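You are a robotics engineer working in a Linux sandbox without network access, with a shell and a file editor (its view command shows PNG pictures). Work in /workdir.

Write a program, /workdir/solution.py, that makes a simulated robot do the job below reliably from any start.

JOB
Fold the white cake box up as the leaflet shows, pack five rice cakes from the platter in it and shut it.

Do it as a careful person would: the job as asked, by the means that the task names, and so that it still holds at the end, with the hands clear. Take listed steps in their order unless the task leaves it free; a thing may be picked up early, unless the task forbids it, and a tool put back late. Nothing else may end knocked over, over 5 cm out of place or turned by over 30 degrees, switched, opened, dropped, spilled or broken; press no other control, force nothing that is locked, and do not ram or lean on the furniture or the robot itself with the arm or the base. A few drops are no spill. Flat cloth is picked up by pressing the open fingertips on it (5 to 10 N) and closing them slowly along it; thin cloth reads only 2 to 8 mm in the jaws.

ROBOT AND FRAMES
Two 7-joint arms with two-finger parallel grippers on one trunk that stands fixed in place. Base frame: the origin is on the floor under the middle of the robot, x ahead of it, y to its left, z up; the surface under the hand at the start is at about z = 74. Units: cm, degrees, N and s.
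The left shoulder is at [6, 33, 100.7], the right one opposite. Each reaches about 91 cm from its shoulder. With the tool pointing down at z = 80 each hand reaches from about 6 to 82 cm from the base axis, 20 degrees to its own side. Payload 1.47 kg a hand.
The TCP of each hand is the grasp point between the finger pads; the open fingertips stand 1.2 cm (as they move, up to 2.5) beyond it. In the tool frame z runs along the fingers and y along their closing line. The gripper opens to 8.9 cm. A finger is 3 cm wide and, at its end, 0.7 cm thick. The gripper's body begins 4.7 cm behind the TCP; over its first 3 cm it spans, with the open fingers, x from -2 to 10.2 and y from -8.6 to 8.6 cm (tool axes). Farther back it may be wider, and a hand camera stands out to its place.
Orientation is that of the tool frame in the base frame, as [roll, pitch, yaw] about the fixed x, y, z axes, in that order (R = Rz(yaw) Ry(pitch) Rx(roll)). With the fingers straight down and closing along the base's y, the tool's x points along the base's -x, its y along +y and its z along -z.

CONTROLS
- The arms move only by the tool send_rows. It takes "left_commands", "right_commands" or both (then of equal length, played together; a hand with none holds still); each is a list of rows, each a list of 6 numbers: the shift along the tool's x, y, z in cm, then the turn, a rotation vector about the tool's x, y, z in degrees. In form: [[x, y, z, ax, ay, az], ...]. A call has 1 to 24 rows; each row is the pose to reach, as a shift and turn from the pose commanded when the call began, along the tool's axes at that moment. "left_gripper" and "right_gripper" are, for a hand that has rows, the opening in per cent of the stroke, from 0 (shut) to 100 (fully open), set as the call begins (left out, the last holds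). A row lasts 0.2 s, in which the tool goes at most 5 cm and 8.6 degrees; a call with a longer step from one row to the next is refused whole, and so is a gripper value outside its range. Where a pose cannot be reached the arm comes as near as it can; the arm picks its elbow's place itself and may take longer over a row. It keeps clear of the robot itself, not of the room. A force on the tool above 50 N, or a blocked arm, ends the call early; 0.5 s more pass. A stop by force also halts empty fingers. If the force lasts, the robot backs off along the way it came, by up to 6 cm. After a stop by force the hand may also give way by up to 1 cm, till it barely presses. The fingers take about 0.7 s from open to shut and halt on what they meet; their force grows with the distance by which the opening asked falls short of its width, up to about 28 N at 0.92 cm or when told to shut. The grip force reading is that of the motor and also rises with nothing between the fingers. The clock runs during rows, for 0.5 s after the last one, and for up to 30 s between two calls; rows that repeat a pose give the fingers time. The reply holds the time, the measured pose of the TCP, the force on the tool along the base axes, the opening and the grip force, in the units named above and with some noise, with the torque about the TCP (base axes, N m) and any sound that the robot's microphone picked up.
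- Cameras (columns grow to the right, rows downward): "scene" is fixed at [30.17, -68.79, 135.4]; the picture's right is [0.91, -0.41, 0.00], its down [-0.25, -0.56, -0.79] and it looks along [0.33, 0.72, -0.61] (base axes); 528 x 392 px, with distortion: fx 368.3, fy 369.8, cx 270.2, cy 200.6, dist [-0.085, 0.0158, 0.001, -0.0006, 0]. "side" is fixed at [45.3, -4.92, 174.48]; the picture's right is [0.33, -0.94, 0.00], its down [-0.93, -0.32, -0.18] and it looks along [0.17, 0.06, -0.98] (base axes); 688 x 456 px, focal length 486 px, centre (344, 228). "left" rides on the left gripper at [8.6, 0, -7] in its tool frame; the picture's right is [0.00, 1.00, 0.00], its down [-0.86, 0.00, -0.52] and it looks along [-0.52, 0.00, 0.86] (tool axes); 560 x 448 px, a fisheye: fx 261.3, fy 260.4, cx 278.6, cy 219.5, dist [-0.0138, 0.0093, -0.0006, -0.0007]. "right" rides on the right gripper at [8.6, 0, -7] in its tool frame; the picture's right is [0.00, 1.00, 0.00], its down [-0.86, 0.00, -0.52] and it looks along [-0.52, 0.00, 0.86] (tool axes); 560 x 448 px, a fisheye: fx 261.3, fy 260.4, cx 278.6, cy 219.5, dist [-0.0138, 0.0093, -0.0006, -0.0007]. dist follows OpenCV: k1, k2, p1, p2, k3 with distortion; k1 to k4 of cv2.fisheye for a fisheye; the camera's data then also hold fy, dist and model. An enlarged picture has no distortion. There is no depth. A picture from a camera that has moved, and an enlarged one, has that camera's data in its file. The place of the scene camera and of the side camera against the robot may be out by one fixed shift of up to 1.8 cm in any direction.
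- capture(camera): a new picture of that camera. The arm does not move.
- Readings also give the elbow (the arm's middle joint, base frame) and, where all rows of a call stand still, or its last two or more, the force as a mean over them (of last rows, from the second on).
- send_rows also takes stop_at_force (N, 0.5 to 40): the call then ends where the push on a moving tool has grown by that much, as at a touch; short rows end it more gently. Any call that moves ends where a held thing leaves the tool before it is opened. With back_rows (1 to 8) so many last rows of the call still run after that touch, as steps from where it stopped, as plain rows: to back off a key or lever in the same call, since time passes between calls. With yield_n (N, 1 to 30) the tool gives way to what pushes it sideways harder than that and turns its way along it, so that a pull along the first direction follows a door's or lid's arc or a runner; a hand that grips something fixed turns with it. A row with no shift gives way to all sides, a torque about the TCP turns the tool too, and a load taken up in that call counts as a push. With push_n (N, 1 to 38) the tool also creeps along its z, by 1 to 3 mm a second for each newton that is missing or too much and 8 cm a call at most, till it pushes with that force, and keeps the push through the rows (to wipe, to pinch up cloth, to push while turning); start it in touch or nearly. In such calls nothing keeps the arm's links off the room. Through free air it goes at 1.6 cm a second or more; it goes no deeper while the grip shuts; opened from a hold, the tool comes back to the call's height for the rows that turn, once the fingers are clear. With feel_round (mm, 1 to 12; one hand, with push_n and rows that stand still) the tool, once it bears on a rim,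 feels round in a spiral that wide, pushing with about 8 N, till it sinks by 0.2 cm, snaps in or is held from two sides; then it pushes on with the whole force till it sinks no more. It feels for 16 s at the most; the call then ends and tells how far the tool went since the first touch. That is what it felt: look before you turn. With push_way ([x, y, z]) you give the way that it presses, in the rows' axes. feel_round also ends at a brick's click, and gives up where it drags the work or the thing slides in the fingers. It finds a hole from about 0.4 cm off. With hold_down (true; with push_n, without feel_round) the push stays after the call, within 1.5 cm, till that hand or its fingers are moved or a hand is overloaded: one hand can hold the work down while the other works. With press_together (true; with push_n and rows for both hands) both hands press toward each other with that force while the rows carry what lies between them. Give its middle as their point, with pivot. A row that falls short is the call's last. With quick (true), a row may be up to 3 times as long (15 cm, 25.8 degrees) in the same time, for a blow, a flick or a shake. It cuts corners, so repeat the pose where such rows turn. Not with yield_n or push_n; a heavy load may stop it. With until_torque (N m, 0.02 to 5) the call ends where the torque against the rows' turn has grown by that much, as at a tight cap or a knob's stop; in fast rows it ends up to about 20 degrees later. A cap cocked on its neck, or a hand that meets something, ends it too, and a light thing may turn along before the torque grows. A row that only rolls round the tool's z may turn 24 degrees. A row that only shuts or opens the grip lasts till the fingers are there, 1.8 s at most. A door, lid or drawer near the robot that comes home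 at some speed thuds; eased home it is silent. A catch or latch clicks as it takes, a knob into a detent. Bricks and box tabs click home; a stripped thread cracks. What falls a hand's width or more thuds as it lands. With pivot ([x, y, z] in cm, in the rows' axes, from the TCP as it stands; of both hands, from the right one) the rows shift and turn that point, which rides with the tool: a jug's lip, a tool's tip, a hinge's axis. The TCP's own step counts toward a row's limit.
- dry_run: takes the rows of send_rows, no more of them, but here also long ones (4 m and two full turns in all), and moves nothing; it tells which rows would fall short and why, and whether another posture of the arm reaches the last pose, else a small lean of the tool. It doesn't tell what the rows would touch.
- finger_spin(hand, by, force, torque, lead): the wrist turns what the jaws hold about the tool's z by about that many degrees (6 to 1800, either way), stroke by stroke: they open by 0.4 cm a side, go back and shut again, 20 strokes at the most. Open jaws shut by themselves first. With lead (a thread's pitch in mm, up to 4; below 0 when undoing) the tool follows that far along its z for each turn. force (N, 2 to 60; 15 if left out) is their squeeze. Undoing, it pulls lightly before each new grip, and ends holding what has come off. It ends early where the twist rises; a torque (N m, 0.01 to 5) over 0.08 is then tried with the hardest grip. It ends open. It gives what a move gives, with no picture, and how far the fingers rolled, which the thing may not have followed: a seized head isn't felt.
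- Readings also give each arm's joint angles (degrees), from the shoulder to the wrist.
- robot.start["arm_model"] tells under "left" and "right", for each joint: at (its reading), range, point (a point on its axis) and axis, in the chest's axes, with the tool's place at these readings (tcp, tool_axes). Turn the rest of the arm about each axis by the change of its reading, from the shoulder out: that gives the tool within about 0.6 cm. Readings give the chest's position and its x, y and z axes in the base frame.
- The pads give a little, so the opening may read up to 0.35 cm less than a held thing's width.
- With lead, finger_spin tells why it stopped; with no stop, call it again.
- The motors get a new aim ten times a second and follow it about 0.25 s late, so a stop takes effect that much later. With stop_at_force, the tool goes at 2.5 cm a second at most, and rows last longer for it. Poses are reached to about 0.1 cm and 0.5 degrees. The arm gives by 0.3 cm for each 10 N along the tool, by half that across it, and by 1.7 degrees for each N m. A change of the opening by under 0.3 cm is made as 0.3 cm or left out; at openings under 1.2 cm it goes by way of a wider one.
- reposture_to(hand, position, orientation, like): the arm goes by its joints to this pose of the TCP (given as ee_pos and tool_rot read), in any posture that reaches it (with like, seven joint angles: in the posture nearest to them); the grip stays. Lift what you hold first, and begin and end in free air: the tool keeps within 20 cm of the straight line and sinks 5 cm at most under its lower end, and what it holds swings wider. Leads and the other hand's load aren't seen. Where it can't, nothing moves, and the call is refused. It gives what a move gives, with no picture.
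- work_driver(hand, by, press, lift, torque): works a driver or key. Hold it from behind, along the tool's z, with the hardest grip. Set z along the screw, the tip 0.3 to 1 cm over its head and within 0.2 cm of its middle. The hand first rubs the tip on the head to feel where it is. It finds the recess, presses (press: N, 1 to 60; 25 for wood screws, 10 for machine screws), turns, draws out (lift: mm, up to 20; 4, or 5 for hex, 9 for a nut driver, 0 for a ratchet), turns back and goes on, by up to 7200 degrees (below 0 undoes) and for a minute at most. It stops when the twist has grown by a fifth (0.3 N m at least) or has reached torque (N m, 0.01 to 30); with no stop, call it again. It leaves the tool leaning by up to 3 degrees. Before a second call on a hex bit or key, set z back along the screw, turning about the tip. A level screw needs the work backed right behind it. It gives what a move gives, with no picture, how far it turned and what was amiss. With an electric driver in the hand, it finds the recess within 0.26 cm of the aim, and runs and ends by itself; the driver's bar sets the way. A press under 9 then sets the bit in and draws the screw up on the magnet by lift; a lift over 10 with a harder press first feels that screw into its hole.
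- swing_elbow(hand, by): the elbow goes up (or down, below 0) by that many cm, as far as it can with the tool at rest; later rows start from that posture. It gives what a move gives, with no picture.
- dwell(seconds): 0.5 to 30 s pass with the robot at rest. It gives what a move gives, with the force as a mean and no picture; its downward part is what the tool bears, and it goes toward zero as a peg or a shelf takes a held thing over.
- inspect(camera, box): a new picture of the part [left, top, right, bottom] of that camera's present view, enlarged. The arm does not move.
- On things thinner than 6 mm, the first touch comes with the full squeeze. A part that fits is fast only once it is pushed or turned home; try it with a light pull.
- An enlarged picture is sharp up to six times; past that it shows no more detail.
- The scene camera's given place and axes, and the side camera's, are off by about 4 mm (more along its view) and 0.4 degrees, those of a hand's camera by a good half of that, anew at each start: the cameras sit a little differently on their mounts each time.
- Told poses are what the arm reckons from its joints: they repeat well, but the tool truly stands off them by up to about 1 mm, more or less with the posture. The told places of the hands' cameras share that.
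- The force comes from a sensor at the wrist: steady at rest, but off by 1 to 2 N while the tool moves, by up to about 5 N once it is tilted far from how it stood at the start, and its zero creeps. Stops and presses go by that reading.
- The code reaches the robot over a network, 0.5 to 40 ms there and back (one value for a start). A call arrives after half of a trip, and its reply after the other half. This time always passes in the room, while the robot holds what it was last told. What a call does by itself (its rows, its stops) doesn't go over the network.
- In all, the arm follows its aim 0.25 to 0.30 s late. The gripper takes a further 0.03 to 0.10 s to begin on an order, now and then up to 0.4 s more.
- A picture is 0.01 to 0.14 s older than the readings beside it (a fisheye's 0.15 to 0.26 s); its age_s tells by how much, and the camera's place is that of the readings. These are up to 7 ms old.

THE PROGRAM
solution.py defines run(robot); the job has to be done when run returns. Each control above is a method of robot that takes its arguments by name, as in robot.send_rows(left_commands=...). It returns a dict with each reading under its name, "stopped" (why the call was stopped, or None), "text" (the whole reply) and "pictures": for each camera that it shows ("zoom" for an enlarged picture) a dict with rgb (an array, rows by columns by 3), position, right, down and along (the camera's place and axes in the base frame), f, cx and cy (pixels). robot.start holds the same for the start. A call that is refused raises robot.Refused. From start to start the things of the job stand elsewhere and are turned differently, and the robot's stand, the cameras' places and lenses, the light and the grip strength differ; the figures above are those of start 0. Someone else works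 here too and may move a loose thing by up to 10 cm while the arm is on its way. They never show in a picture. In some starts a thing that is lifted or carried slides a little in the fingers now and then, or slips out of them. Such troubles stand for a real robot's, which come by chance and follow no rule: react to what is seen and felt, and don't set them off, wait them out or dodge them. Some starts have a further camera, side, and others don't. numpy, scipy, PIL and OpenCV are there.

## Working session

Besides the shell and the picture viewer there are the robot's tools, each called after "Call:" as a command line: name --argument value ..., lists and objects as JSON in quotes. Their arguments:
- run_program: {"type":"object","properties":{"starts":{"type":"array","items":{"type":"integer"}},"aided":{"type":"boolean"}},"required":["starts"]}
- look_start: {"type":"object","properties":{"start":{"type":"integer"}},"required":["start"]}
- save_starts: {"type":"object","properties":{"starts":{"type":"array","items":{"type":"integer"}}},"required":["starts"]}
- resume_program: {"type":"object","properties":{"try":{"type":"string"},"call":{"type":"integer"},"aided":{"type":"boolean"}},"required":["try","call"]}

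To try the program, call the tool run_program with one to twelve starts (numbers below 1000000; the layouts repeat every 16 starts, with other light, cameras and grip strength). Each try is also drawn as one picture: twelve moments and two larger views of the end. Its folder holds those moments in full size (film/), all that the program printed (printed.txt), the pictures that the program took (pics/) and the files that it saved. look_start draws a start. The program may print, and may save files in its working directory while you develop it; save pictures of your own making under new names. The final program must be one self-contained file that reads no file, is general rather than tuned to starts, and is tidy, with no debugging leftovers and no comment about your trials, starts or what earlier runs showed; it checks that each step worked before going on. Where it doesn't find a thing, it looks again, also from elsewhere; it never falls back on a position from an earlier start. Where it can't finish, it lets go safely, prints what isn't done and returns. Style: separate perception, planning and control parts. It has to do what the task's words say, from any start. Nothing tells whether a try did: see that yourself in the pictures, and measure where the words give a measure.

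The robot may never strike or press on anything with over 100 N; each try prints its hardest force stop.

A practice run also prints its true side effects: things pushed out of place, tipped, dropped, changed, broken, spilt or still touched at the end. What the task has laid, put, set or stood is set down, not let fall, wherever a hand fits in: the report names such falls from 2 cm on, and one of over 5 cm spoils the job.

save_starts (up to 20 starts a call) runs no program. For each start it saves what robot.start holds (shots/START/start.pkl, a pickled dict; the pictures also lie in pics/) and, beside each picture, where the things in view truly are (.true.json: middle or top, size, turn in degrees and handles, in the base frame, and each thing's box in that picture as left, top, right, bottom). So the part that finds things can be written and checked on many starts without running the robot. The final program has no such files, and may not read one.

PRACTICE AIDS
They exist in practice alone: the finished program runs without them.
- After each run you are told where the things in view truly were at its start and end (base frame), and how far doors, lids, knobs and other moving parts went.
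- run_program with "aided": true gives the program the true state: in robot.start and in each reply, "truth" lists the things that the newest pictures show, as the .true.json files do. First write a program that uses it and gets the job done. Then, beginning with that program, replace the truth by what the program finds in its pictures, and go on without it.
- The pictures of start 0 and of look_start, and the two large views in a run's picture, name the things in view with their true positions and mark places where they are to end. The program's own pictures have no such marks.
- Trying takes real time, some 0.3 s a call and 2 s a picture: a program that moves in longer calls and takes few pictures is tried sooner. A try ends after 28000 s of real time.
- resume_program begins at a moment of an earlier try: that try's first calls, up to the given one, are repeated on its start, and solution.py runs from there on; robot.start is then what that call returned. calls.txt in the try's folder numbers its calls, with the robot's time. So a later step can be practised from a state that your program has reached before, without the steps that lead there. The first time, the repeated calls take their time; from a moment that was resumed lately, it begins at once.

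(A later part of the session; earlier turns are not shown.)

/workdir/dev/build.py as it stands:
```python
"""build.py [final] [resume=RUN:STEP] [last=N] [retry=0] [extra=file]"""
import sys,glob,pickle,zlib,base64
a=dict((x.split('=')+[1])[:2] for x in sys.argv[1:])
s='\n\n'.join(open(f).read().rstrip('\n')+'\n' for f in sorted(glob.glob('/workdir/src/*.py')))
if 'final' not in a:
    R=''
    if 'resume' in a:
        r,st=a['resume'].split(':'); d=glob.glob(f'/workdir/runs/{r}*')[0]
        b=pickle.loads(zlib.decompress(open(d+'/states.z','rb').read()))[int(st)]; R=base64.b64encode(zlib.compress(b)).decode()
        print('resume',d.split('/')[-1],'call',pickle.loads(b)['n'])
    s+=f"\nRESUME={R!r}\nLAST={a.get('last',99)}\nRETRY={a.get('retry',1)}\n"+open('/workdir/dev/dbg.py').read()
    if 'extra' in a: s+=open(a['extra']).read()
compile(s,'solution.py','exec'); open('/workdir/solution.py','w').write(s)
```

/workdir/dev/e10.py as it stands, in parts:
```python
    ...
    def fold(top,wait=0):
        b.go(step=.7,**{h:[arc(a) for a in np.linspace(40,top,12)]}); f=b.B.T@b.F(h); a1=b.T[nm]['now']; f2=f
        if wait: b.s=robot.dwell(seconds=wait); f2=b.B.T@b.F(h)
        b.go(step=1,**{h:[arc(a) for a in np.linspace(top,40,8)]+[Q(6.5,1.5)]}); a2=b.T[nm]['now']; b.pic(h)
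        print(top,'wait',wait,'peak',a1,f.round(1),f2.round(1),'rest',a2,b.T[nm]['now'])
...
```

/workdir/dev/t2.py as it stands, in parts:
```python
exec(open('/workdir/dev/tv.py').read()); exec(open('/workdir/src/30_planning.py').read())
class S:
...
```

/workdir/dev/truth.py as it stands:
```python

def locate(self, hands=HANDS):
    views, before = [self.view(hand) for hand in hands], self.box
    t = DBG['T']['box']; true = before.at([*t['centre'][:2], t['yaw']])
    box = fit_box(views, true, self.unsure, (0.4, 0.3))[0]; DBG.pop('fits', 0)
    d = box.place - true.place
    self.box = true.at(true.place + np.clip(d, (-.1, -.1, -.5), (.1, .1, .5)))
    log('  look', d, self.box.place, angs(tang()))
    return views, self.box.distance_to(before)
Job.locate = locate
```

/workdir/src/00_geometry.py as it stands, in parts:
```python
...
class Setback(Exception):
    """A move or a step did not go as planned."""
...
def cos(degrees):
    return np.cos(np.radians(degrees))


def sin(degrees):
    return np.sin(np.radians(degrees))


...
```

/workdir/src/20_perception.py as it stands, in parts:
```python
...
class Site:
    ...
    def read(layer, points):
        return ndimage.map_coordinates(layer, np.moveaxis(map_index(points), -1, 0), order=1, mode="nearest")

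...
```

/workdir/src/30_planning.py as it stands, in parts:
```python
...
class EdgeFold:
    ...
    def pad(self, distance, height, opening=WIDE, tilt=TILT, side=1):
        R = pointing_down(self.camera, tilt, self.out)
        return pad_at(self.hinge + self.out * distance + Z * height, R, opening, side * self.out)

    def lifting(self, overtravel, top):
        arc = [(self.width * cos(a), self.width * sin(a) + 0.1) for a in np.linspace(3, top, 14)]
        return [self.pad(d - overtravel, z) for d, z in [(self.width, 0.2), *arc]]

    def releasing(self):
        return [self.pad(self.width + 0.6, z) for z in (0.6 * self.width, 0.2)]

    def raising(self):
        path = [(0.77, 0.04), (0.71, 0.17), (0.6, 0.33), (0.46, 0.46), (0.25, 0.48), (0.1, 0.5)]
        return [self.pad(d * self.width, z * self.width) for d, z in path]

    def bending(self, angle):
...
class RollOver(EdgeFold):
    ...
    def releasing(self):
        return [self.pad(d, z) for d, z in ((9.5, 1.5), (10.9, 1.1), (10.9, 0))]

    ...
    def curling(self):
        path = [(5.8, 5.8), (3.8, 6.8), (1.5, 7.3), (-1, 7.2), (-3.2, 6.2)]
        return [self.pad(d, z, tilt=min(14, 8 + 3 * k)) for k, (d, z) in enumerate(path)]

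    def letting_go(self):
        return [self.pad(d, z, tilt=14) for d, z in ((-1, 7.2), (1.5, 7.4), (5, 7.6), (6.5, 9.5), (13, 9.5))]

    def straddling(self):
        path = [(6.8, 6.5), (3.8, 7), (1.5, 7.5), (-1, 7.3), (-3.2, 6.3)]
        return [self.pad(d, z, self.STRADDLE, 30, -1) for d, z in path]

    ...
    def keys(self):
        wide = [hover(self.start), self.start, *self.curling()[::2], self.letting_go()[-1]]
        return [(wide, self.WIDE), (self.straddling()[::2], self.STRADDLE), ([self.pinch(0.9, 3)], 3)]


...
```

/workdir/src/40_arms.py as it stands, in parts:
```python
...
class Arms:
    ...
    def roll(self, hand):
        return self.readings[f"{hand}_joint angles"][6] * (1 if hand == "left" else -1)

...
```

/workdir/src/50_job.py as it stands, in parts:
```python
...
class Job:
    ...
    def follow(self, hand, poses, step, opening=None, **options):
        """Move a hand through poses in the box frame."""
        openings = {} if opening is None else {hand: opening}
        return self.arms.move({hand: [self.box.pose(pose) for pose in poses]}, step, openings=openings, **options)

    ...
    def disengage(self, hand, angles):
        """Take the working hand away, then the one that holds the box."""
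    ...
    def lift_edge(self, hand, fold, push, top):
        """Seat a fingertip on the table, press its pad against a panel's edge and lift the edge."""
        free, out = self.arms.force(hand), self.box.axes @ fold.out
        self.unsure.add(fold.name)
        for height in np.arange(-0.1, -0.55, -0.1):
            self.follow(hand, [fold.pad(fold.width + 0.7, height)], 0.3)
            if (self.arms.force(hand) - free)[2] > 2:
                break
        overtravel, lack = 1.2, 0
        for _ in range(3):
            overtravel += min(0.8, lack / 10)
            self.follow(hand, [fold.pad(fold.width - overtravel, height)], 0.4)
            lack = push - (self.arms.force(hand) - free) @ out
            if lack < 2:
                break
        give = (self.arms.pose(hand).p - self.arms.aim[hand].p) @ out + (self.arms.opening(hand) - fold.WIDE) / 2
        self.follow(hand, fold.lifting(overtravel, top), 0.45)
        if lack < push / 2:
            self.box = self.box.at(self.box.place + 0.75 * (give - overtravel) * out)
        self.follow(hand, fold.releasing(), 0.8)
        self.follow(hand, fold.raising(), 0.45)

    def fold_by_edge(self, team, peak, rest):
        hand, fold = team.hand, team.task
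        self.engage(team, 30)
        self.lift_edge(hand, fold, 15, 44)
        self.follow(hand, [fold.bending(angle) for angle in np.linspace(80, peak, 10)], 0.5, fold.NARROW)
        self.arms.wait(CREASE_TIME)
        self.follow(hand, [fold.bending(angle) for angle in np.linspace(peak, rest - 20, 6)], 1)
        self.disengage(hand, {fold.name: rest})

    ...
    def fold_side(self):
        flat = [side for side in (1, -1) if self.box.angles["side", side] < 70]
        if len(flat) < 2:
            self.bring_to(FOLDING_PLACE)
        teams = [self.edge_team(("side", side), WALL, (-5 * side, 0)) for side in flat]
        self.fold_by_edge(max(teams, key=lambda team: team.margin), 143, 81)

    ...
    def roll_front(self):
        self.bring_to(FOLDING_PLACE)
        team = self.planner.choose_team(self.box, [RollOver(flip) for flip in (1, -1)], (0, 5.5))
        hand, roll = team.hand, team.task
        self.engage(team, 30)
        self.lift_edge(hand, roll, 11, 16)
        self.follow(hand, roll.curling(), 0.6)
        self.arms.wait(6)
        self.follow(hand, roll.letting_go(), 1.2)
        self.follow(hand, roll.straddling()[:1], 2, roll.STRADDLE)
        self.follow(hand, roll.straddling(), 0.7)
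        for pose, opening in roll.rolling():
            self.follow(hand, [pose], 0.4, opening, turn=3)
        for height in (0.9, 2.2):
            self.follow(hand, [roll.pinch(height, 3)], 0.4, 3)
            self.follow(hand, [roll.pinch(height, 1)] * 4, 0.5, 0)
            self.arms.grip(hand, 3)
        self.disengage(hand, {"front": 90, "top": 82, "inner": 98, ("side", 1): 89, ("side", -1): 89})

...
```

```bash
cd /workdir; python3 - <<'E'
p='/workdir/src/30_planning.py'; s=open(p).read()
s=s.replace('''    def releasing(self):
        return [self.pad(d, z) for d, z in ((9.5, 1.5), (10.9, 1.1), (10.9, 0))]

    def raising(self):
        return [self.pad(d, z) for d, z in ((9.2, 0), (8.7, 2), (7.6, 4))]

''','')
s=s.replace("path = [(6.8, 6.5), (3.8, 7), (1.5, 7.5), (-1, 7.3), (-3.2, 6.3)]","path = [(11, 4), (7.2, 4.4), (5, 5.7), (3, 6.6), (1, 7.1), (-1, 7.1), (-3.2, 6.3)]")
s=s.replace('''        arc = [(self.width * cos(a), self.width * sin(a) + 0.1) for a in np.linspace(3, top, 14)]''','''        arc = [(self.width * cos(a), self.width * sin(a) + 0.1) for a in np.arange(top, 2, -3)[::-1]]''')
open(p,'w').write(s)
p='/workdir/src/50_job.py'; s=open(p).read()
s=s.replace('''        self.lift_edge(hand, roll, 11, 16)
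''','''        self.lift_edge(hand, roll, 11, 7)
        self.follow(hand, [roll.pad(roll.width + 0.8, 1.3), roll.start], 0.6)
        self.lift_edge(hand, roll, 11, 24)
''')
s=s.replace('''        self.follow(hand, fold.releasing(), 0.8)
        self.follow(hand, fold.raising(), 0.45)
''','')
s=s.replace('''        self.lift_edge(hand, fold, 15, 44)
''','''        self.lift_edge(hand, fold, 15, 44)
        self.follow(hand, fold.releasing(), 0.8)
        self.follow(hand, fold.raising(), 0.45)
''')
s=s.replace('''        self.disengage(hand, {"front": 90''','''        if not self.arms.clicks:
            raise Setback("the tabs haven't clicked home")
        self.disengage(hand, {"front": 90''')
open(p,'w').write(s)
E
python3 dev/build.py resume=046:7 extra=dev/truth.py
```

```text
resume 046_start7 call 161
```

Call:
resume_program --try "046_start7" --call 161 --aided true

```text
start 7: the program ran to its end; ended at 404 s after 39 calls; force stops 0; side effects: cake box is still touched; cake box inner is still touched; picture: runs/050_start7/film.png
truly, at the start (base frame, cm): white cake box middle [56.7, -8.0, 74.1], turned -169.0 degrees; rice cake middle [51.6, 15.8, 76.1], turned -143.0 degrees; white cake box inside top [56.7, -8.1, 74.3], turned -169.0 degrees; rice cake middle [47.1, 22.6, 76.1], turned 150.0 degrees; rice cake middle [52.2, 28.9, 76.1], turned 83.0 degrees; rice cake middle [59.8, 26.1, 76.1], turned 16.0 degrees; rice cake middle [59.4, 18.0, 76.1], turned -76.0 degrees; platter middle [54.0, 22.3, 74.5], turned -164.0 degrees; white cake box right side middle [45.8, -10.0, 74.1], turned to -0.0 degrees (shut 90.0, open 0.0); white cake box right front ear middle [43.8, 0.6, 74.1], turned to -0.0 degrees (shut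 90.0, open 0.0); white cake box inner wall middle [53.7, 7.8, 74.1], turned to -0.0 degrees (shut 90.0, open 0.0); white cake box right back ear middle [47.8, -20.3, 74.1], turned to 0.0 degrees (shut 90.0, open 0.0); white cake box wall top middle [54.2, 5.1, 74.1], turned to -0.0 degrees (shut 90.0, open 0.0); white cake box front wall middle [54.7, 2.4, 74.1], turned to -0.0 degrees (shut 90.0, open 0.0); white cake box back wall middle [58.6, -18.4, 74.1], turned to -0.0 degrees (shut 90.0, open 0.0); white cake box right lid wing middle [50.7, -30.4, 74.1], turned to 0.0 degrees (shut 90.0, open 0.0)
truly, at the end (base frame, cm): white cake box middle [48.0, -12.6, 74.1], turned 165.0 degrees; rice cake middle [51.6, 15.8, 76.1], turned -143.0 degrees; white cake box inside top [48.0, -12.8, 74.3], turned 165.0 degrees; rice cake middle [47.1, 22.6, 76.1], turned 150.0 degrees; rice cake middle [52.2, 28.9, 76.1], turned 83.0 degrees; rice cake middle [59.8, 26.1, 76.1], turned 16.0 degrees; rice cake middle [59.4, 18.0, 76.1], turned -76.0 degrees; white cake box wall top middle [50.1, -4.9, 79.0], turned to 79.3 degrees (shut 90.0, open 0.0); white cake box inner wall middle [49.7, -6.3, 77.0], turned to 74.6 degrees (shut 90.0, open 0.0); white cake box front wall middle [50.2, -4.7, 76.6], turned to 88.0 degrees (shut 90.0, open 0.0); white cake box back wall middle [45.3, -22.8, 74.2], turned to 0.5 degrees (shut 90.0, open 0.0); white cake box right front ear middle [44.5, -3.5, 76.6], turned to 89.4 degrees (shut 90.0, open 0.0); white cake box right back ear middle [40.1, -18.7, 76.6], turned to 87.6 degrees (shut 90.0, open 0.0); white cake box left back ear middle [51.8, -21.9, 76.6], turned to 87.3 degrees (shut 90.0, open 0.0); white cake box left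 front ear middle [55.7, -6.5, 76.6], turned to 89.4 degrees (shut 90.0, open 0.0); white cake box right side middle [39.6, -10.3, 76.6], turned to 88.3 degrees (shut 90.0, open 0.0)
truly, parts that move: white cake box right side turns from 90 (shut) to 0 (open) degrees: -0 at the start, -0 to 90.4 on the way, 88.3 at the end; white cake box right front ear turns from 90 (shut) to 0 (open) degrees: -0 at the start, -0 to 106.3 on the way, 89.4 at the end; white cake box inner wall turns from 90 (shut) to 0 (open) degrees: -0 at the start, -0 to 90.8 on the way, 74.6 at the end; white cake box right back ear turns from 90 (shut) to 0 (open) degrees: 0 at the start, 0 to 87.6 on the way, 87.6 at the end; white cake box wall top turns from 90 (shut) to 0 (open) degrees: -0 at the start, -0 to 98.3 on the way, 79.3 at the end; white cake box front wall turns from 90 (shut) to 0 (open) degrees: -0 at the start, -0 to 91.9 on the way, 88 at the end; white cake box back wall turns from 90 (shut) to 0 (open) degrees: -0 at the start, -0 to 0.6 on the way, 0.5 at the end; white cake box right lid wing turns from 90 (shut) to 0 (open) degrees: 0 at the start, 0 to 0 on the way, 0 at the end
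step 7 roll the front wall over the ears call 200 Setback("the tabs haven't clicked home")
calls 200 real 40 s clicks 0 front=88 top=79 inner=75 s+=88 e++=88 e+-=89 s-=81 e-+=87 e--=89
```

```bash
cd /workdir; awk '/=== step 7/,/Traceback/' runs/050*/log.txt | cut -c1-170 | sed -n 15,42p; python3 -c "
from PIL import Image; import glob
f=sorted(glob.glob('runs/050*/film/*'));print(f[-4:])"
```

```text
[175]     lift_edge<roll_front l p[  0.08 -16.16   2.21] F[-0.1 -0.2  2.4] w6.04/0.7  
[176]     lift_edge<roll_front l p[ -0.03 -15.27   2.12] F[  1.2 -12.3   2.9] w6.28/7.2  
[177]     lift_edge<roll_front l p[ -0.04 -15.09   3.66] F[  0.5 -11.    1.2] w6.24/5.5 front=3 top=6 inner=6 
[178]     roll_front<_run_code l p[  0.09 -16.3    3.15] F[-0.4 -0.3  0.1] w6.04/0.0 front=0 top=0 inner=1 
[179]     lift_edge<roll_front l p[  0.07 -16.11   2.28] F[-0.4 -0.1  0.1] w6.04/0.0  
[180]     lift_edge<roll_front l p[  0.11 -16.1    2.23] F[-0.7 -0.2  0.3] w6.04/0.0  
[181]     lift_edge<roll_front l p[  0.09 -16.07   2.22] F[-0.3 -0.5  2.6] w6.04/0.2  
[182]     lift_edge<roll_front l p[  0.02 -15.32   2.11] F[  1.7 -12.9   4. ] w6.28/7.3  
[183]     lift_edge<roll_front l p[ -0.02 -13.96   6.54] F[ 0.3 -8.   1.8] w6.2/4.7 front=13 top=16 inner=14 
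[184]     roll_front<_run_code l p[-0.43 -3.76 10.05] F[  6.1 -23.   17. ] w5.92/0.1 front=60 top=77 inner=12 
[185]     wait<roll_front l p[-0.51 -3.68 10.  ] F[  3.5 -20.8  15.5] w5.92/0.0 r p[-0.35  5.72  2.48] F[ 2.4 11.6 30.4] w0.0/22.1  
[186]     roll_front<_run_code l p[  0.07 -18.78  12.3 ] F[-0.6 -0.3 -0.3] w6.04/0.0 front=32 top=45 inner=3 
[187]     roll_front<_run_code l p[  0.07 -22.35   4.82] F[-0.3 -0.2 -0.8] w4.72/0.0  
[188]     roll_front<_run_code l p[ 0.13 -8.66  7.41] F[-1.3 -2.2  0.9] w4.72/0.2 front=82 top=66 inner=7 e+-=93 e--=94 
[189]     roll_front<_run_code l p[ 0.12 -8.19  7.19] F[-0.9 -2.2  0.9] w4.72/0.1 front=86 e+-=98 e--=99 
[190]     roll_front<_run_code l p[ 0.1  -7.48  6.65] F[ 1.4 -2.3  3.1] w4.76/0.1 front=92 inner=10 s+=83 e+-=106 e--=107 
[191]     roll_front<_run_code l p[ 0.08 -7.3   6.38] F[ 4.  -4.5  9.9] w4.12/3.2 top=73 inner=18 s+=87 
[192]     roll_front<_run_code l p[-0.01 -7.09  5.61] F[-1.3 -1.1  1.3] w3.6/2.1 top=94 inner=20 s+=90 e+-=93 e--=93 !! stopped in row 4 (left hand): the held thing left 
[193]     roll_front<_run_code l p[-0.01 -7.12  5.49] F[ 0.6 -2.3  5.9] w3.56/1.3  
[194]     roll_front<_run_code l p[-0.04 -7.21  5.23] F[ 2.4 -3.7  8.5] w2.72/3.9 top=98 inner=36 
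[195]     roll_front<_run_code l p[-0.11 -6.87  3.7 ] F[-1.5 -1.3  5.1] w3.08/2.8 inner=49 e--=92 
[196]     roll_front<_run_code l p[-0.1  -7.52  3.63] F[-1.6  2.   2.1] w2.0/20.7 front=89 top=85 inner=80 e+-=90 e--=90 
[197]     grip<roll_front l p[-0.09 -7.55  3.65] F[-1.   1.9  0.3] w3.0/1.5 top=79 inner=78 s+=88 
[198]     roll_front<_run_code l p[ 0.02 -6.96  4.45] F[-0.1 -2.8 -2.6] w3.04/2.4 top=77 inner=68 e+-=91 e--=92 
[199]     roll_front<_run_code l p[ 0.02 -7.8   4.59] F[-0.9 -0.   0. ] w1.52/28.3 inner=91 e+-=90 e--=90 
[200]     grip<roll_front l p[-0.02 -7.81  4.71] F[-1.1  1.1  2.2] w3.04/0.3 top=79 inner=75 
[200] Traceback (most recent call last):
['runs/050_start7/film/08_397s.png', 'runs/050_start7/film/09_397s.png', 'runs/050_start7/film/10_404s.png', 'runs/050_start7/film/11_404s.png']
```

```bash
cd /workdir; python3 - <<'E'
p='/workdir/src/30_planning.py'; s=open(p).read()
s=s.replace("path = [(5.8, 5.8), (3.8, 6.8), (1.5, 7.3), (-1, 7.2), (-3.2, 6.2)]","path = [(5.8, 5.8), (3.8, 6.8), (1.5, 7.3), (-1, 7.4)]")
s=s.replace("((-1, 7.2), (1.5, 7.4), (5, 7.6), (6.5, 9.5), (13, 9.5))","((1.5, 7.4), (5, 7.6), (8, 9), (15, 9))")
s=s.replace("*self.curling()[::2]","*self.curling()[1::2]")
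open(p,'w').write(s)
p='/workdir/src/50_job.py'; s=open(p).read()
s=s.replace("143, 81)","154, 88)")
open(p,'w').write(s)
E
python3 dev/build.py extra=dev/truth.py
```

```text
(no output)
```

Call:
run_program --starts '[0]' --aided true

```text
start 0: the program ran to its end; ended at 368 s after 186 calls; force stops 0; side effects: cake box is still touched; cake box inner is still touched; picture: runs/051_start0/film.png
truly, at the start (base frame, cm): white cake box middle [65.1, -12.0, 74.1], turned 126.0 degrees; rice cake middle [62.5, 15.6, 76.1], turned -145.0 degrees; white cake box inside top [64.9, -12.1, 74.3], turned 126.0 degrees; rice cake middle [70.6, 16.1, 76.1], turned -78.0 degrees; rice cake middle [59.5, 23.1, 76.1], turned 148.0 degrees; rice cake middle [72.6, 24.0, 76.1], turned -11.0 degrees; rice cake middle [65.8, 28.3, 76.1], turned 56.0 degrees; white cake box right back ear middle [50.0, -9.3, 74.1], turned to 0.0 degrees (shut 90.0, open 0.0); white cake box right lid wing middle [42.2, -16.2, 74.1], turned to 0.0 degrees (shut 90.0, open 0.0); white cake box back wall middle [56.5, -18.2, 74.1], turned to -0.0 degrees (shut 90.0, open 0.0); white cake box right side middle [58.6, -3.1, 74.1], turned to -0.0 degrees (shut 90.0, open 0.0); white cake box lid middle [48.3, -24.1, 74.1], turned to 0.0 degrees (shut 90.0, open 0.0); platter middle [66.2, 21.4, 74.5], turned -32.0 degrees; white cake box lid flap middle [40.6, -29.8, 74.1], turned to 0.0 degrees (shut 90.0, open 0.0); white cake box left back ear middle [63.0, -27.1, 74.1], turned to 0.0 degrees (shut 90.0, open 0.0); white cake box right front ear middle [67.3, 3.2, 74.1], turned to -0.0 degrees (shut 90.0, open 0.0)
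truly, at the end (base frame, cm): white cake box middle [50.3, -12.4, 74.1], turned 166.0 degrees; rice cake middle [62.5, 15.6, 76.1], turned -145.0 degrees; white cake box inside top [50.3, -12.5, 74.3], turned 166.0 degrees; rice cake middle [70.6, 16.1, 76.1], turned -78.0 degrees; rice cake middle [59.5, 23.1, 76.1], turned 148.0 degrees; rice cake middle [72.6, 24.0, 76.1], turned -11.0 degrees; rice cake middle [65.8, 28.3, 76.1], turned 56.0 degrees; white cake box wall top middle [52.3, -4.6, 79.0], turned to 80.9 degrees (shut 90.0, open 0.0); white cake box inner wall middle [51.9, -6.0, 77.0], turned to 72.9 degrees (shut 90.0, open 0.0); white cake box front wall middle [52.3, -4.4, 76.6], turned to 88.0 degrees (shut 90.0, open 0.0); white cake box back wall middle [47.7, -22.6, 74.2], turned to 0.4 degrees (shut 90.0, open 0.0); white cake box right back ear middle [42.6, -18.6, 76.6], turned to 87.9 degrees (shut 90.0, open 0.0); white cake box right front ear middle [46.6, -3.4, 76.6], turned to 89.4 degrees (shut 90.0, open 0.0); white cake box left front ear middle [57.8, -6.2, 76.6], turned to 89.4 degrees (shut 90.0, open 0.0); white cake box left back ear middle [54.2, -21.6, 76.6], turned to 86.6 degrees (shut 90.0, open 0.0); white cake box right side middle [41.9, -10.3, 76.6], turned to 88.5 degrees (shut 90.0, open 0.0)
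truly, parts that move: white cake box right back ear turns from 90 (shut) to 0 (open) degrees: 0 at the start, -16.8 to 148.1 on the way, 87.9 at the end; white cake box right lid wing turns from 90 (shut) to 0 (open) degrees: 0 at the start, 0 to 0.1 on the way, 0.1 at the end; white cake box back wall turns from 90 (shut) to 0 (open) degrees: -0 at the start, -0.1 to 0.4 on the way, 0.4 at the end; white cake box right side turns from 90 (shut) to 0 (open) degrees: -0 at the start, -0 to 142.1 on the way, 88.5 at the end; white cake box lid turns from 90 (shut) to 0 (open) degrees: 0 at the start, -0.2 to 0 on the way, -0 at the end; white cake box lid flap turns from 90 (shut) to 0 (open) degrees: 0 at the start, 0 to 0 on the way, 0 at the end; white cake box left back ear turns from 90 (shut) to 0 (open) degrees: 0 at the start, -13.3 to 146.1 on the way, 86.6 at the end; white cake box right front ear turns from 90 (shut) to 0 (open) degrees: -0 at the start, -16.8 to 147.7 on the way, 89.4 at the end
step 7 roll the front wall over the ears call 186 Setback("the tabs haven't clicked home")
calls 186 real 212 s clicks 0 front=88 top=81 inner=73 s+=88 e++=88 e+-=89 s-=84 e-+=87 e--=89
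```

```bash
cd /workdir; ls; ls runs | tail -8; wc -l src/*.py dev/dbg.py dev/truth.py dev/tv.py dev/build.py
```

```text
dev
pics
runs
sheet.py
shots
solution.py
src
start0
044_start7
045_start7
046_start7
047_start7
048_start7
049_start7
050_start7
051_start0
   87 src/00_geometry.py
  127 src/10_box.py
   92 src/15_arm.py
  277 src/20_perception.py
  410 src/30_planning.py
  123 src/40_arms.py
  296 src/50_job.py
   80 dev/dbg.py
   10 dev/truth.py
   36 dev/tv.py
   13 dev/build.py
 1551 total
```

```bash
cd /workdir; cat src/00_geometry.py src/10_box.py src/15_arm.py
```

```text
"""Fold a one-piece cake box, pack five rice cakes from the platter in it and shut it.

The file has five parts: geometry, the models of the box and the arms, perception,
planning and control.  Lengths are in cm, angles in degrees and forces in N.
"""
import itertools
import re
from functools import partial
from typing import NamedTuple

import cv2
import numpy as np
from scipy import ndimage, signal
from scipy.optimize import least_squares
from scipy.spatial.distance import cdist
from scipy.spatial.transform import Rotation

# ======================================================================================
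# Geometry
# ======================================================================================

X, Y, Z = np.eye(3)


class Setback(Exception):
    """A move or a step did not go as planned."""


def vec(*values):
    return np.array(values, float)


def norm(v):
    return np.linalg.norm(v, axis=-1)


def unit(v):
    return v / norm(v)[..., None]


def cos(degrees):
    return np.cos(np.radians(degrees))


def sin(degrees):
    return np.sin(np.radians(degrees))


def bearing(v):
    return np.degrees(np.arctan2(v[1], v[0]))


def heading(degrees):
    return vec(cos(degrees), sin(degrees), 0)


def wrap(degrees):
    return (degrees + 180) % 360 - 180


def rotation(vector):
    """The matrix of a rotation vector given in degrees."""
    return cv2.Rodrigues(np.radians(vector).astype(float))[0]


def rotation_vector(matrix):
    return Rotation.from_matrix(matrix).as_rotvec(degrees=True)


def along_polygon(corners, step):
    """Points at most `step` apart round a closed polygon."""
    sides = zip(corners, np.roll(corners, -1, 0))
    return np.vstack([np.linspace(a, b, int(norm(b - a) / step) + 1, endpoint=False) for a, b in sides])


class Pose(NamedTuple):
    p: np.ndarray
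    R: np.ndarray

    def shifted(self, by):
        return Pose(self.p + by, self.R)

    def turned(self, about, vector):
        turn = rotation(vector)
        return Pose(about + turn @ (self.p - about), turn @ self.R)


# ======================================================================================
# Model of the box
#
# Box frame: origin on the table under the middle of the floor, x to the box's right,
# y towards the lid, z up.  Panel outlines are given for the flat blank.
# ======================================================================================

CARD = 0.3                # thickness of the card
SIDE_X = 8.65             # creases of the side walls
END_Y = 8.15              # creases of the front and the back wall
WALL = 4.82               # height of the walls, from crease to crease
WALL_TOP = 0.66           # strip between the front wall and the inner wall
INNER = 4.67              # height of the inner wall
WING_X = 8.25             # creases of the lid's wings
LID = 15.28               # length of the lid
TUCK = 3.9                # width of the wings and of the flap
EAR_Y = 7.85              # creases of the ears
EAR = {-1: 5.95, 1: 5.45}  # length of the front (-1) and the back (1) ears
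RIM_Z = WALL + CARD       # top of the finished tray
FRONT_Y = -END_Y + WALL_TOP / 2   # middle of the finished, double front wall
FLAP_Y = END_Y + WALL + LID

CAKES = 5
CAKE_WIDTH = 4.4
CAKE_HEIGHT = 2.2
PLATTER_HEIGHT = 1.0
CAKE_PLACES = [(-4.3, 3.7), (4.3, 3.7), (-4.3, -2.7), (4.3, -2.7), (0.0, 0.5)]


class Panel(NamedTuple):
    parent: str           # the panel that it hangs on
    hinge: np.ndarray     # a point of its crease
    out: np.ndarray       # direction from the crease into the panel
    outline: np.ndarray


def build_panels():
    def panel(parent, hinge, out, outline):
        return Panel(parent, vec(*hinge, CARD / 2), out, np.array(outline, float))

    def mirrored(half):
        return half + [(-x, y) for x, y in reversed(half)]

    top, inner, edge = -END_Y - WALL, -END_Y - WALL - WALL_TOP, -END_Y - WALL - WALL_TOP - INNER
    back = END_Y + WALL
    panels = {
        "floor": panel(None, (0, 0), X, mirrored([(SIDE_X, -END_Y), (SIDE_X, END_Y)])),
        "front": panel("floor", (0, -END_Y), -Y, mirrored([(8.8, -END_Y), (8.8, top)])),
        "top": panel("front", (0, top), -Y, mirrored([(8.4, top), (8.4, inner)])),
        "inner": panel("top", (0, inner), -Y, mirrored(
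            [(8.35, inner), (8.1, edge), (6.5, edge), (6.3, edge - 0.35), (3.2, edge - 0.35), (3.0, edge)])),
        "back": panel("floor", (0, END_Y), Y, mirrored([(SIDE_X, END_Y), (SIDE_X, back)])),
        "lid": panel("back", (0, back), Y, mirrored([(WING_X, back), (WING_X, FLAP_Y)])),
        "flap": panel("lid", (0, FLAP_Y), Y, mirrored([(7.7, FLAP_Y), (6.55, FLAP_Y + TUCK)])),
    }
    wing = [(8.25, 13.55), (9.0, 13.75), (9.8, 14.3), (10.6, 15.15), (11.4, 16.4),
            (12.15, 17.95), (12.15, 26.1), (8.25, 27.5)]
    for s in (1, -1):
        side = [(SIDE_X, -EAR_Y), (13.45, -EAR_Y), (13.45, EAR_Y), (SIDE_X, EAR_Y)]
        panels["side", s] = panel("floor", (s * SIDE_X, 0), s * X, np.multiply(side, (s, 1)))
        panels["wing", s] = panel("lid", (s * WING_X, 22), s * X, np.multiply(wing, (s, 1)))
        for end in (1, -1):
            tip = EAR_Y + EAR[end]
            ear = [(8.95, EAR_Y), (8.95, tip), (12.2, tip), (13.25, tip - 2), (13.25, EAR_Y)]
            panels["ear", s, end] = panel(("side", s), (0, end * EAR_Y), end * Y, np.multiply(ear, (s, end)))
    return panels


PANELS = build_panels()


def lineage(name):
    """A panel and all that it hangs on, up to the floor."""
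    return [name] + lineage(PANELS[name].parent) if name else []


class Box:
    """Where the box lies and how far each of its creases is folded."""

    def __init__(self, place, table, angles=()):
        self.place = np.array(place, float)      # x, y and yaw in the base frame
        self.table = table
        self.angles = {**dict.fromkeys(PANELS, 0.0), **dict(angles)}

    def at(self, place):
        return Box(place, self.table, self.angles)

    def folded(self, angles):
        return Box(self.place, self.table, {**self.angles, **angles})

    @property
    def axes(self):
        return rotation(Z * self.place[2])

    @property
    def origin(self):
        return vec(*self.place[:2], self.table)

    def to_base(self, points):
        return self.origin + points @ self.axes.T

    def to_box(self, points):
        return (points - self.origin) @ self.axes

    def pose(self, pose):
        return Pose(self.to_base(pose.p), self.axes @ pose.R)

    def corners(self, name, height=CARD / 2):
        """A panel's outline in the box frame; `height` 0 gives its outer face, CARD its inner."""
        outline = PANELS[name].outline
        points = np.column_stack([outline, np.full(len(outline), height)])
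        for link in lineage(name):
            if self.angles[link]:
                hinge, axis = PANELS[link].hinge, np.cross(PANELS[link].out, Z)
                points = hinge + (points - hinge) @ rotation(axis * self.angles[link]).T
        return points

    def edge_points(self, step=1.0):
        """Points along the edges of all panels, in the box frame."""
        return np.vstack([along_polygon(self.corners(name), step) for name in PANELS])

    def distance_to(self, other):
        """How far the floor's corners lie from those of another box."""
        corners = self.corners("floor")
        return norm(self.to_base(corners) - other.to_base(corners)).max()


# ======================================================================================
# Model of the arms
# ======================================================================================

HANDS = ("left", "right")
OTHER = {"left": "right", "right": "left"}
SHOULDER = {"left": vec(6, 33, 100.7), "right": vec(6, -33, 100.7)}
UPPER_ARM, FOREARM, WRIST_OFFSET, HAND_LENGTH = 29.77, 35.12, 7.6, 24.7
STROKE = 8.9              # widest opening of the gripper
FINGER_WIDTH, FINGER_THICKNESS = 3.0, 0.62


def finger_reach(opening):
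    """How far the fingertips stand beyond the TCP."""
    return float(np.interp(opening, [0, 1.5, 3, 4.5, 6, 7.5, 8.9], [2.43, 2.52, 2.5, 2.37, 2.13, 1.77, 1.27]))


def pointing_down(camera, lean=0.0, towards=X):
    """Tool axes: fingers down, the camera on the given side, the wrist leaning some way."""
    upright = np.column_stack([camera, np.cross(-Z, camera), -Z])
    return rotation(np.cross(Z, towards) * lean) @ upright


def tips_at(point, R, opening=0.0):
    """The pose that puts the middle between the fingertips at a point."""
    return Pose(point - R[:, 2] * finger_reach(opening), R)


def pad_at(point, R, opening, side):
    """The pose that puts the end of the pad of the finger on the given side at a point."""
    return tips_at(point - R[:, 1] * np.sign(R[:, 1] @ side) * opening / 2, R, opening)


def lowest_at(point, R):
    """The pose that puts the lowest part of the shut fingertips at a point."""
    corner = vec(FINGER_WIDTH / 2, FINGER_THICKNESS, 0) * np.sign(np.round(R[2], 2))
    return tips_at(point + R @ corner, R)


def hand_spheres(opening):
    """Spheres (x, y, z, radius) that fill the gripper and its camera, in the tool frame."""
    tip, half = finger_reach(opening), opening / 2
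    one_side = [(x, half + 0.31, tip - z, 0.6) for z in (0.6, 1.9, 3.3) for x in (-1, 1)]
    one_side += [(0, half + 1, tip - 2.8, 1), (0, 2.6 + 0.44 * opening, tip - 4.6, 1.1),
                 (0, 4 + 0.38 * opening, tip - 6.4, 1.2), (0, 2.6, -7.4, 2.8), (0, 2, -10, 3.4),
                 (0, 1.8, -13, 3.7), (-4.2, 2.2, -10, 2.1)]
    return np.vstack([one_side, np.multiply(one_side, (1, -1, 1, 1)), [(8.8, 0, -7.9, 2.2), (5, 0, -11, 2)]])


class Postures:
    """How an arm stands, elbow up, at each of some tool poses."""

    def __init__(self, hand, poses, opening=0.0):
        p, R = np.array([pose.p for pose in poses]), np.array([pose.R for pose in poses])
        shoulder, fingers, camera = SHOULDER[hand], R[:, :, 2], R[:, :, 0]

        def dot(a, b):
            return np.sum(a * b, -1, keepdims=True)

        top = p - HAND_LENGTH * fingers
        forearm = unit(top - shoulder)
        for _ in range(4):
            outward = unit(forearm - fingers * dot(forearm, fingers))
            wrist = top - WRIST_OFFSET * outward
            stretch = norm(wrist - shoulder)[:, None]
            line = (wrist - shoulder) / stretch
            up = unit(Z - line * line[:, 2:])
            span = np.minimum(stretch, UPPER_ARM + FOREARM - 0.1)
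            foot = (span ** 2 + UPPER_ARM ** 2 - FOREARM ** 2) / (2 * span)
            self.elbow = shoulder + line * foot + up * np.sqrt(np.maximum(UPPER_ARM ** 2 - foot ** 2, 0))
            chord = unit(wrist - self.elbow)
            forearm = 0.975 * chord - 0.221 * np.cross(np.cross(line, up), chord)
        self.roll = np.degrees(np.arctan2(-dot(np.cross(outward, camera), fingers), dot(outward, camera)))[:, 0]
        self.stretch = stretch[:, 0]
        self.ease = np.minimum((64.5 - self.stretch) * 0.7, (170 - abs(self.roll)) / 8)

        def limb(a, b, count, radius):
            centres = np.linspace(a, b, count, axis=1)
            return np.concatenate([centres, np.full((len(p), count, 1), radius)], -1)

        gripper = np.tile(hand_spheres(opening), (len(p), 1, 1))
        gripper[..., :3] = p[:, None] + gripper[..., :3] @ R.transpose(0, 2, 1)
        self.spheres = np.concatenate([gripper, limb(top, p - 15 * fingers, 4, 4.5), limb(wrist, top, 3, 5),
                                       limb(wrist - 34.25 * forearm, wrist, 10, 5)], 1)

    def gap_to(self, spheres):
        """For each pose, the least gap between the arm and some other spheres."""
        own, others = self.spheres.reshape(-1, 4), spheres.reshape(-1, 4)
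        gaps = (cdist(own[:, :3], others[:, :3]) - others[:, 3]).min(1) - own[:, 3]
        return gaps.reshape(len(self.spheres), -1).min(1)
```

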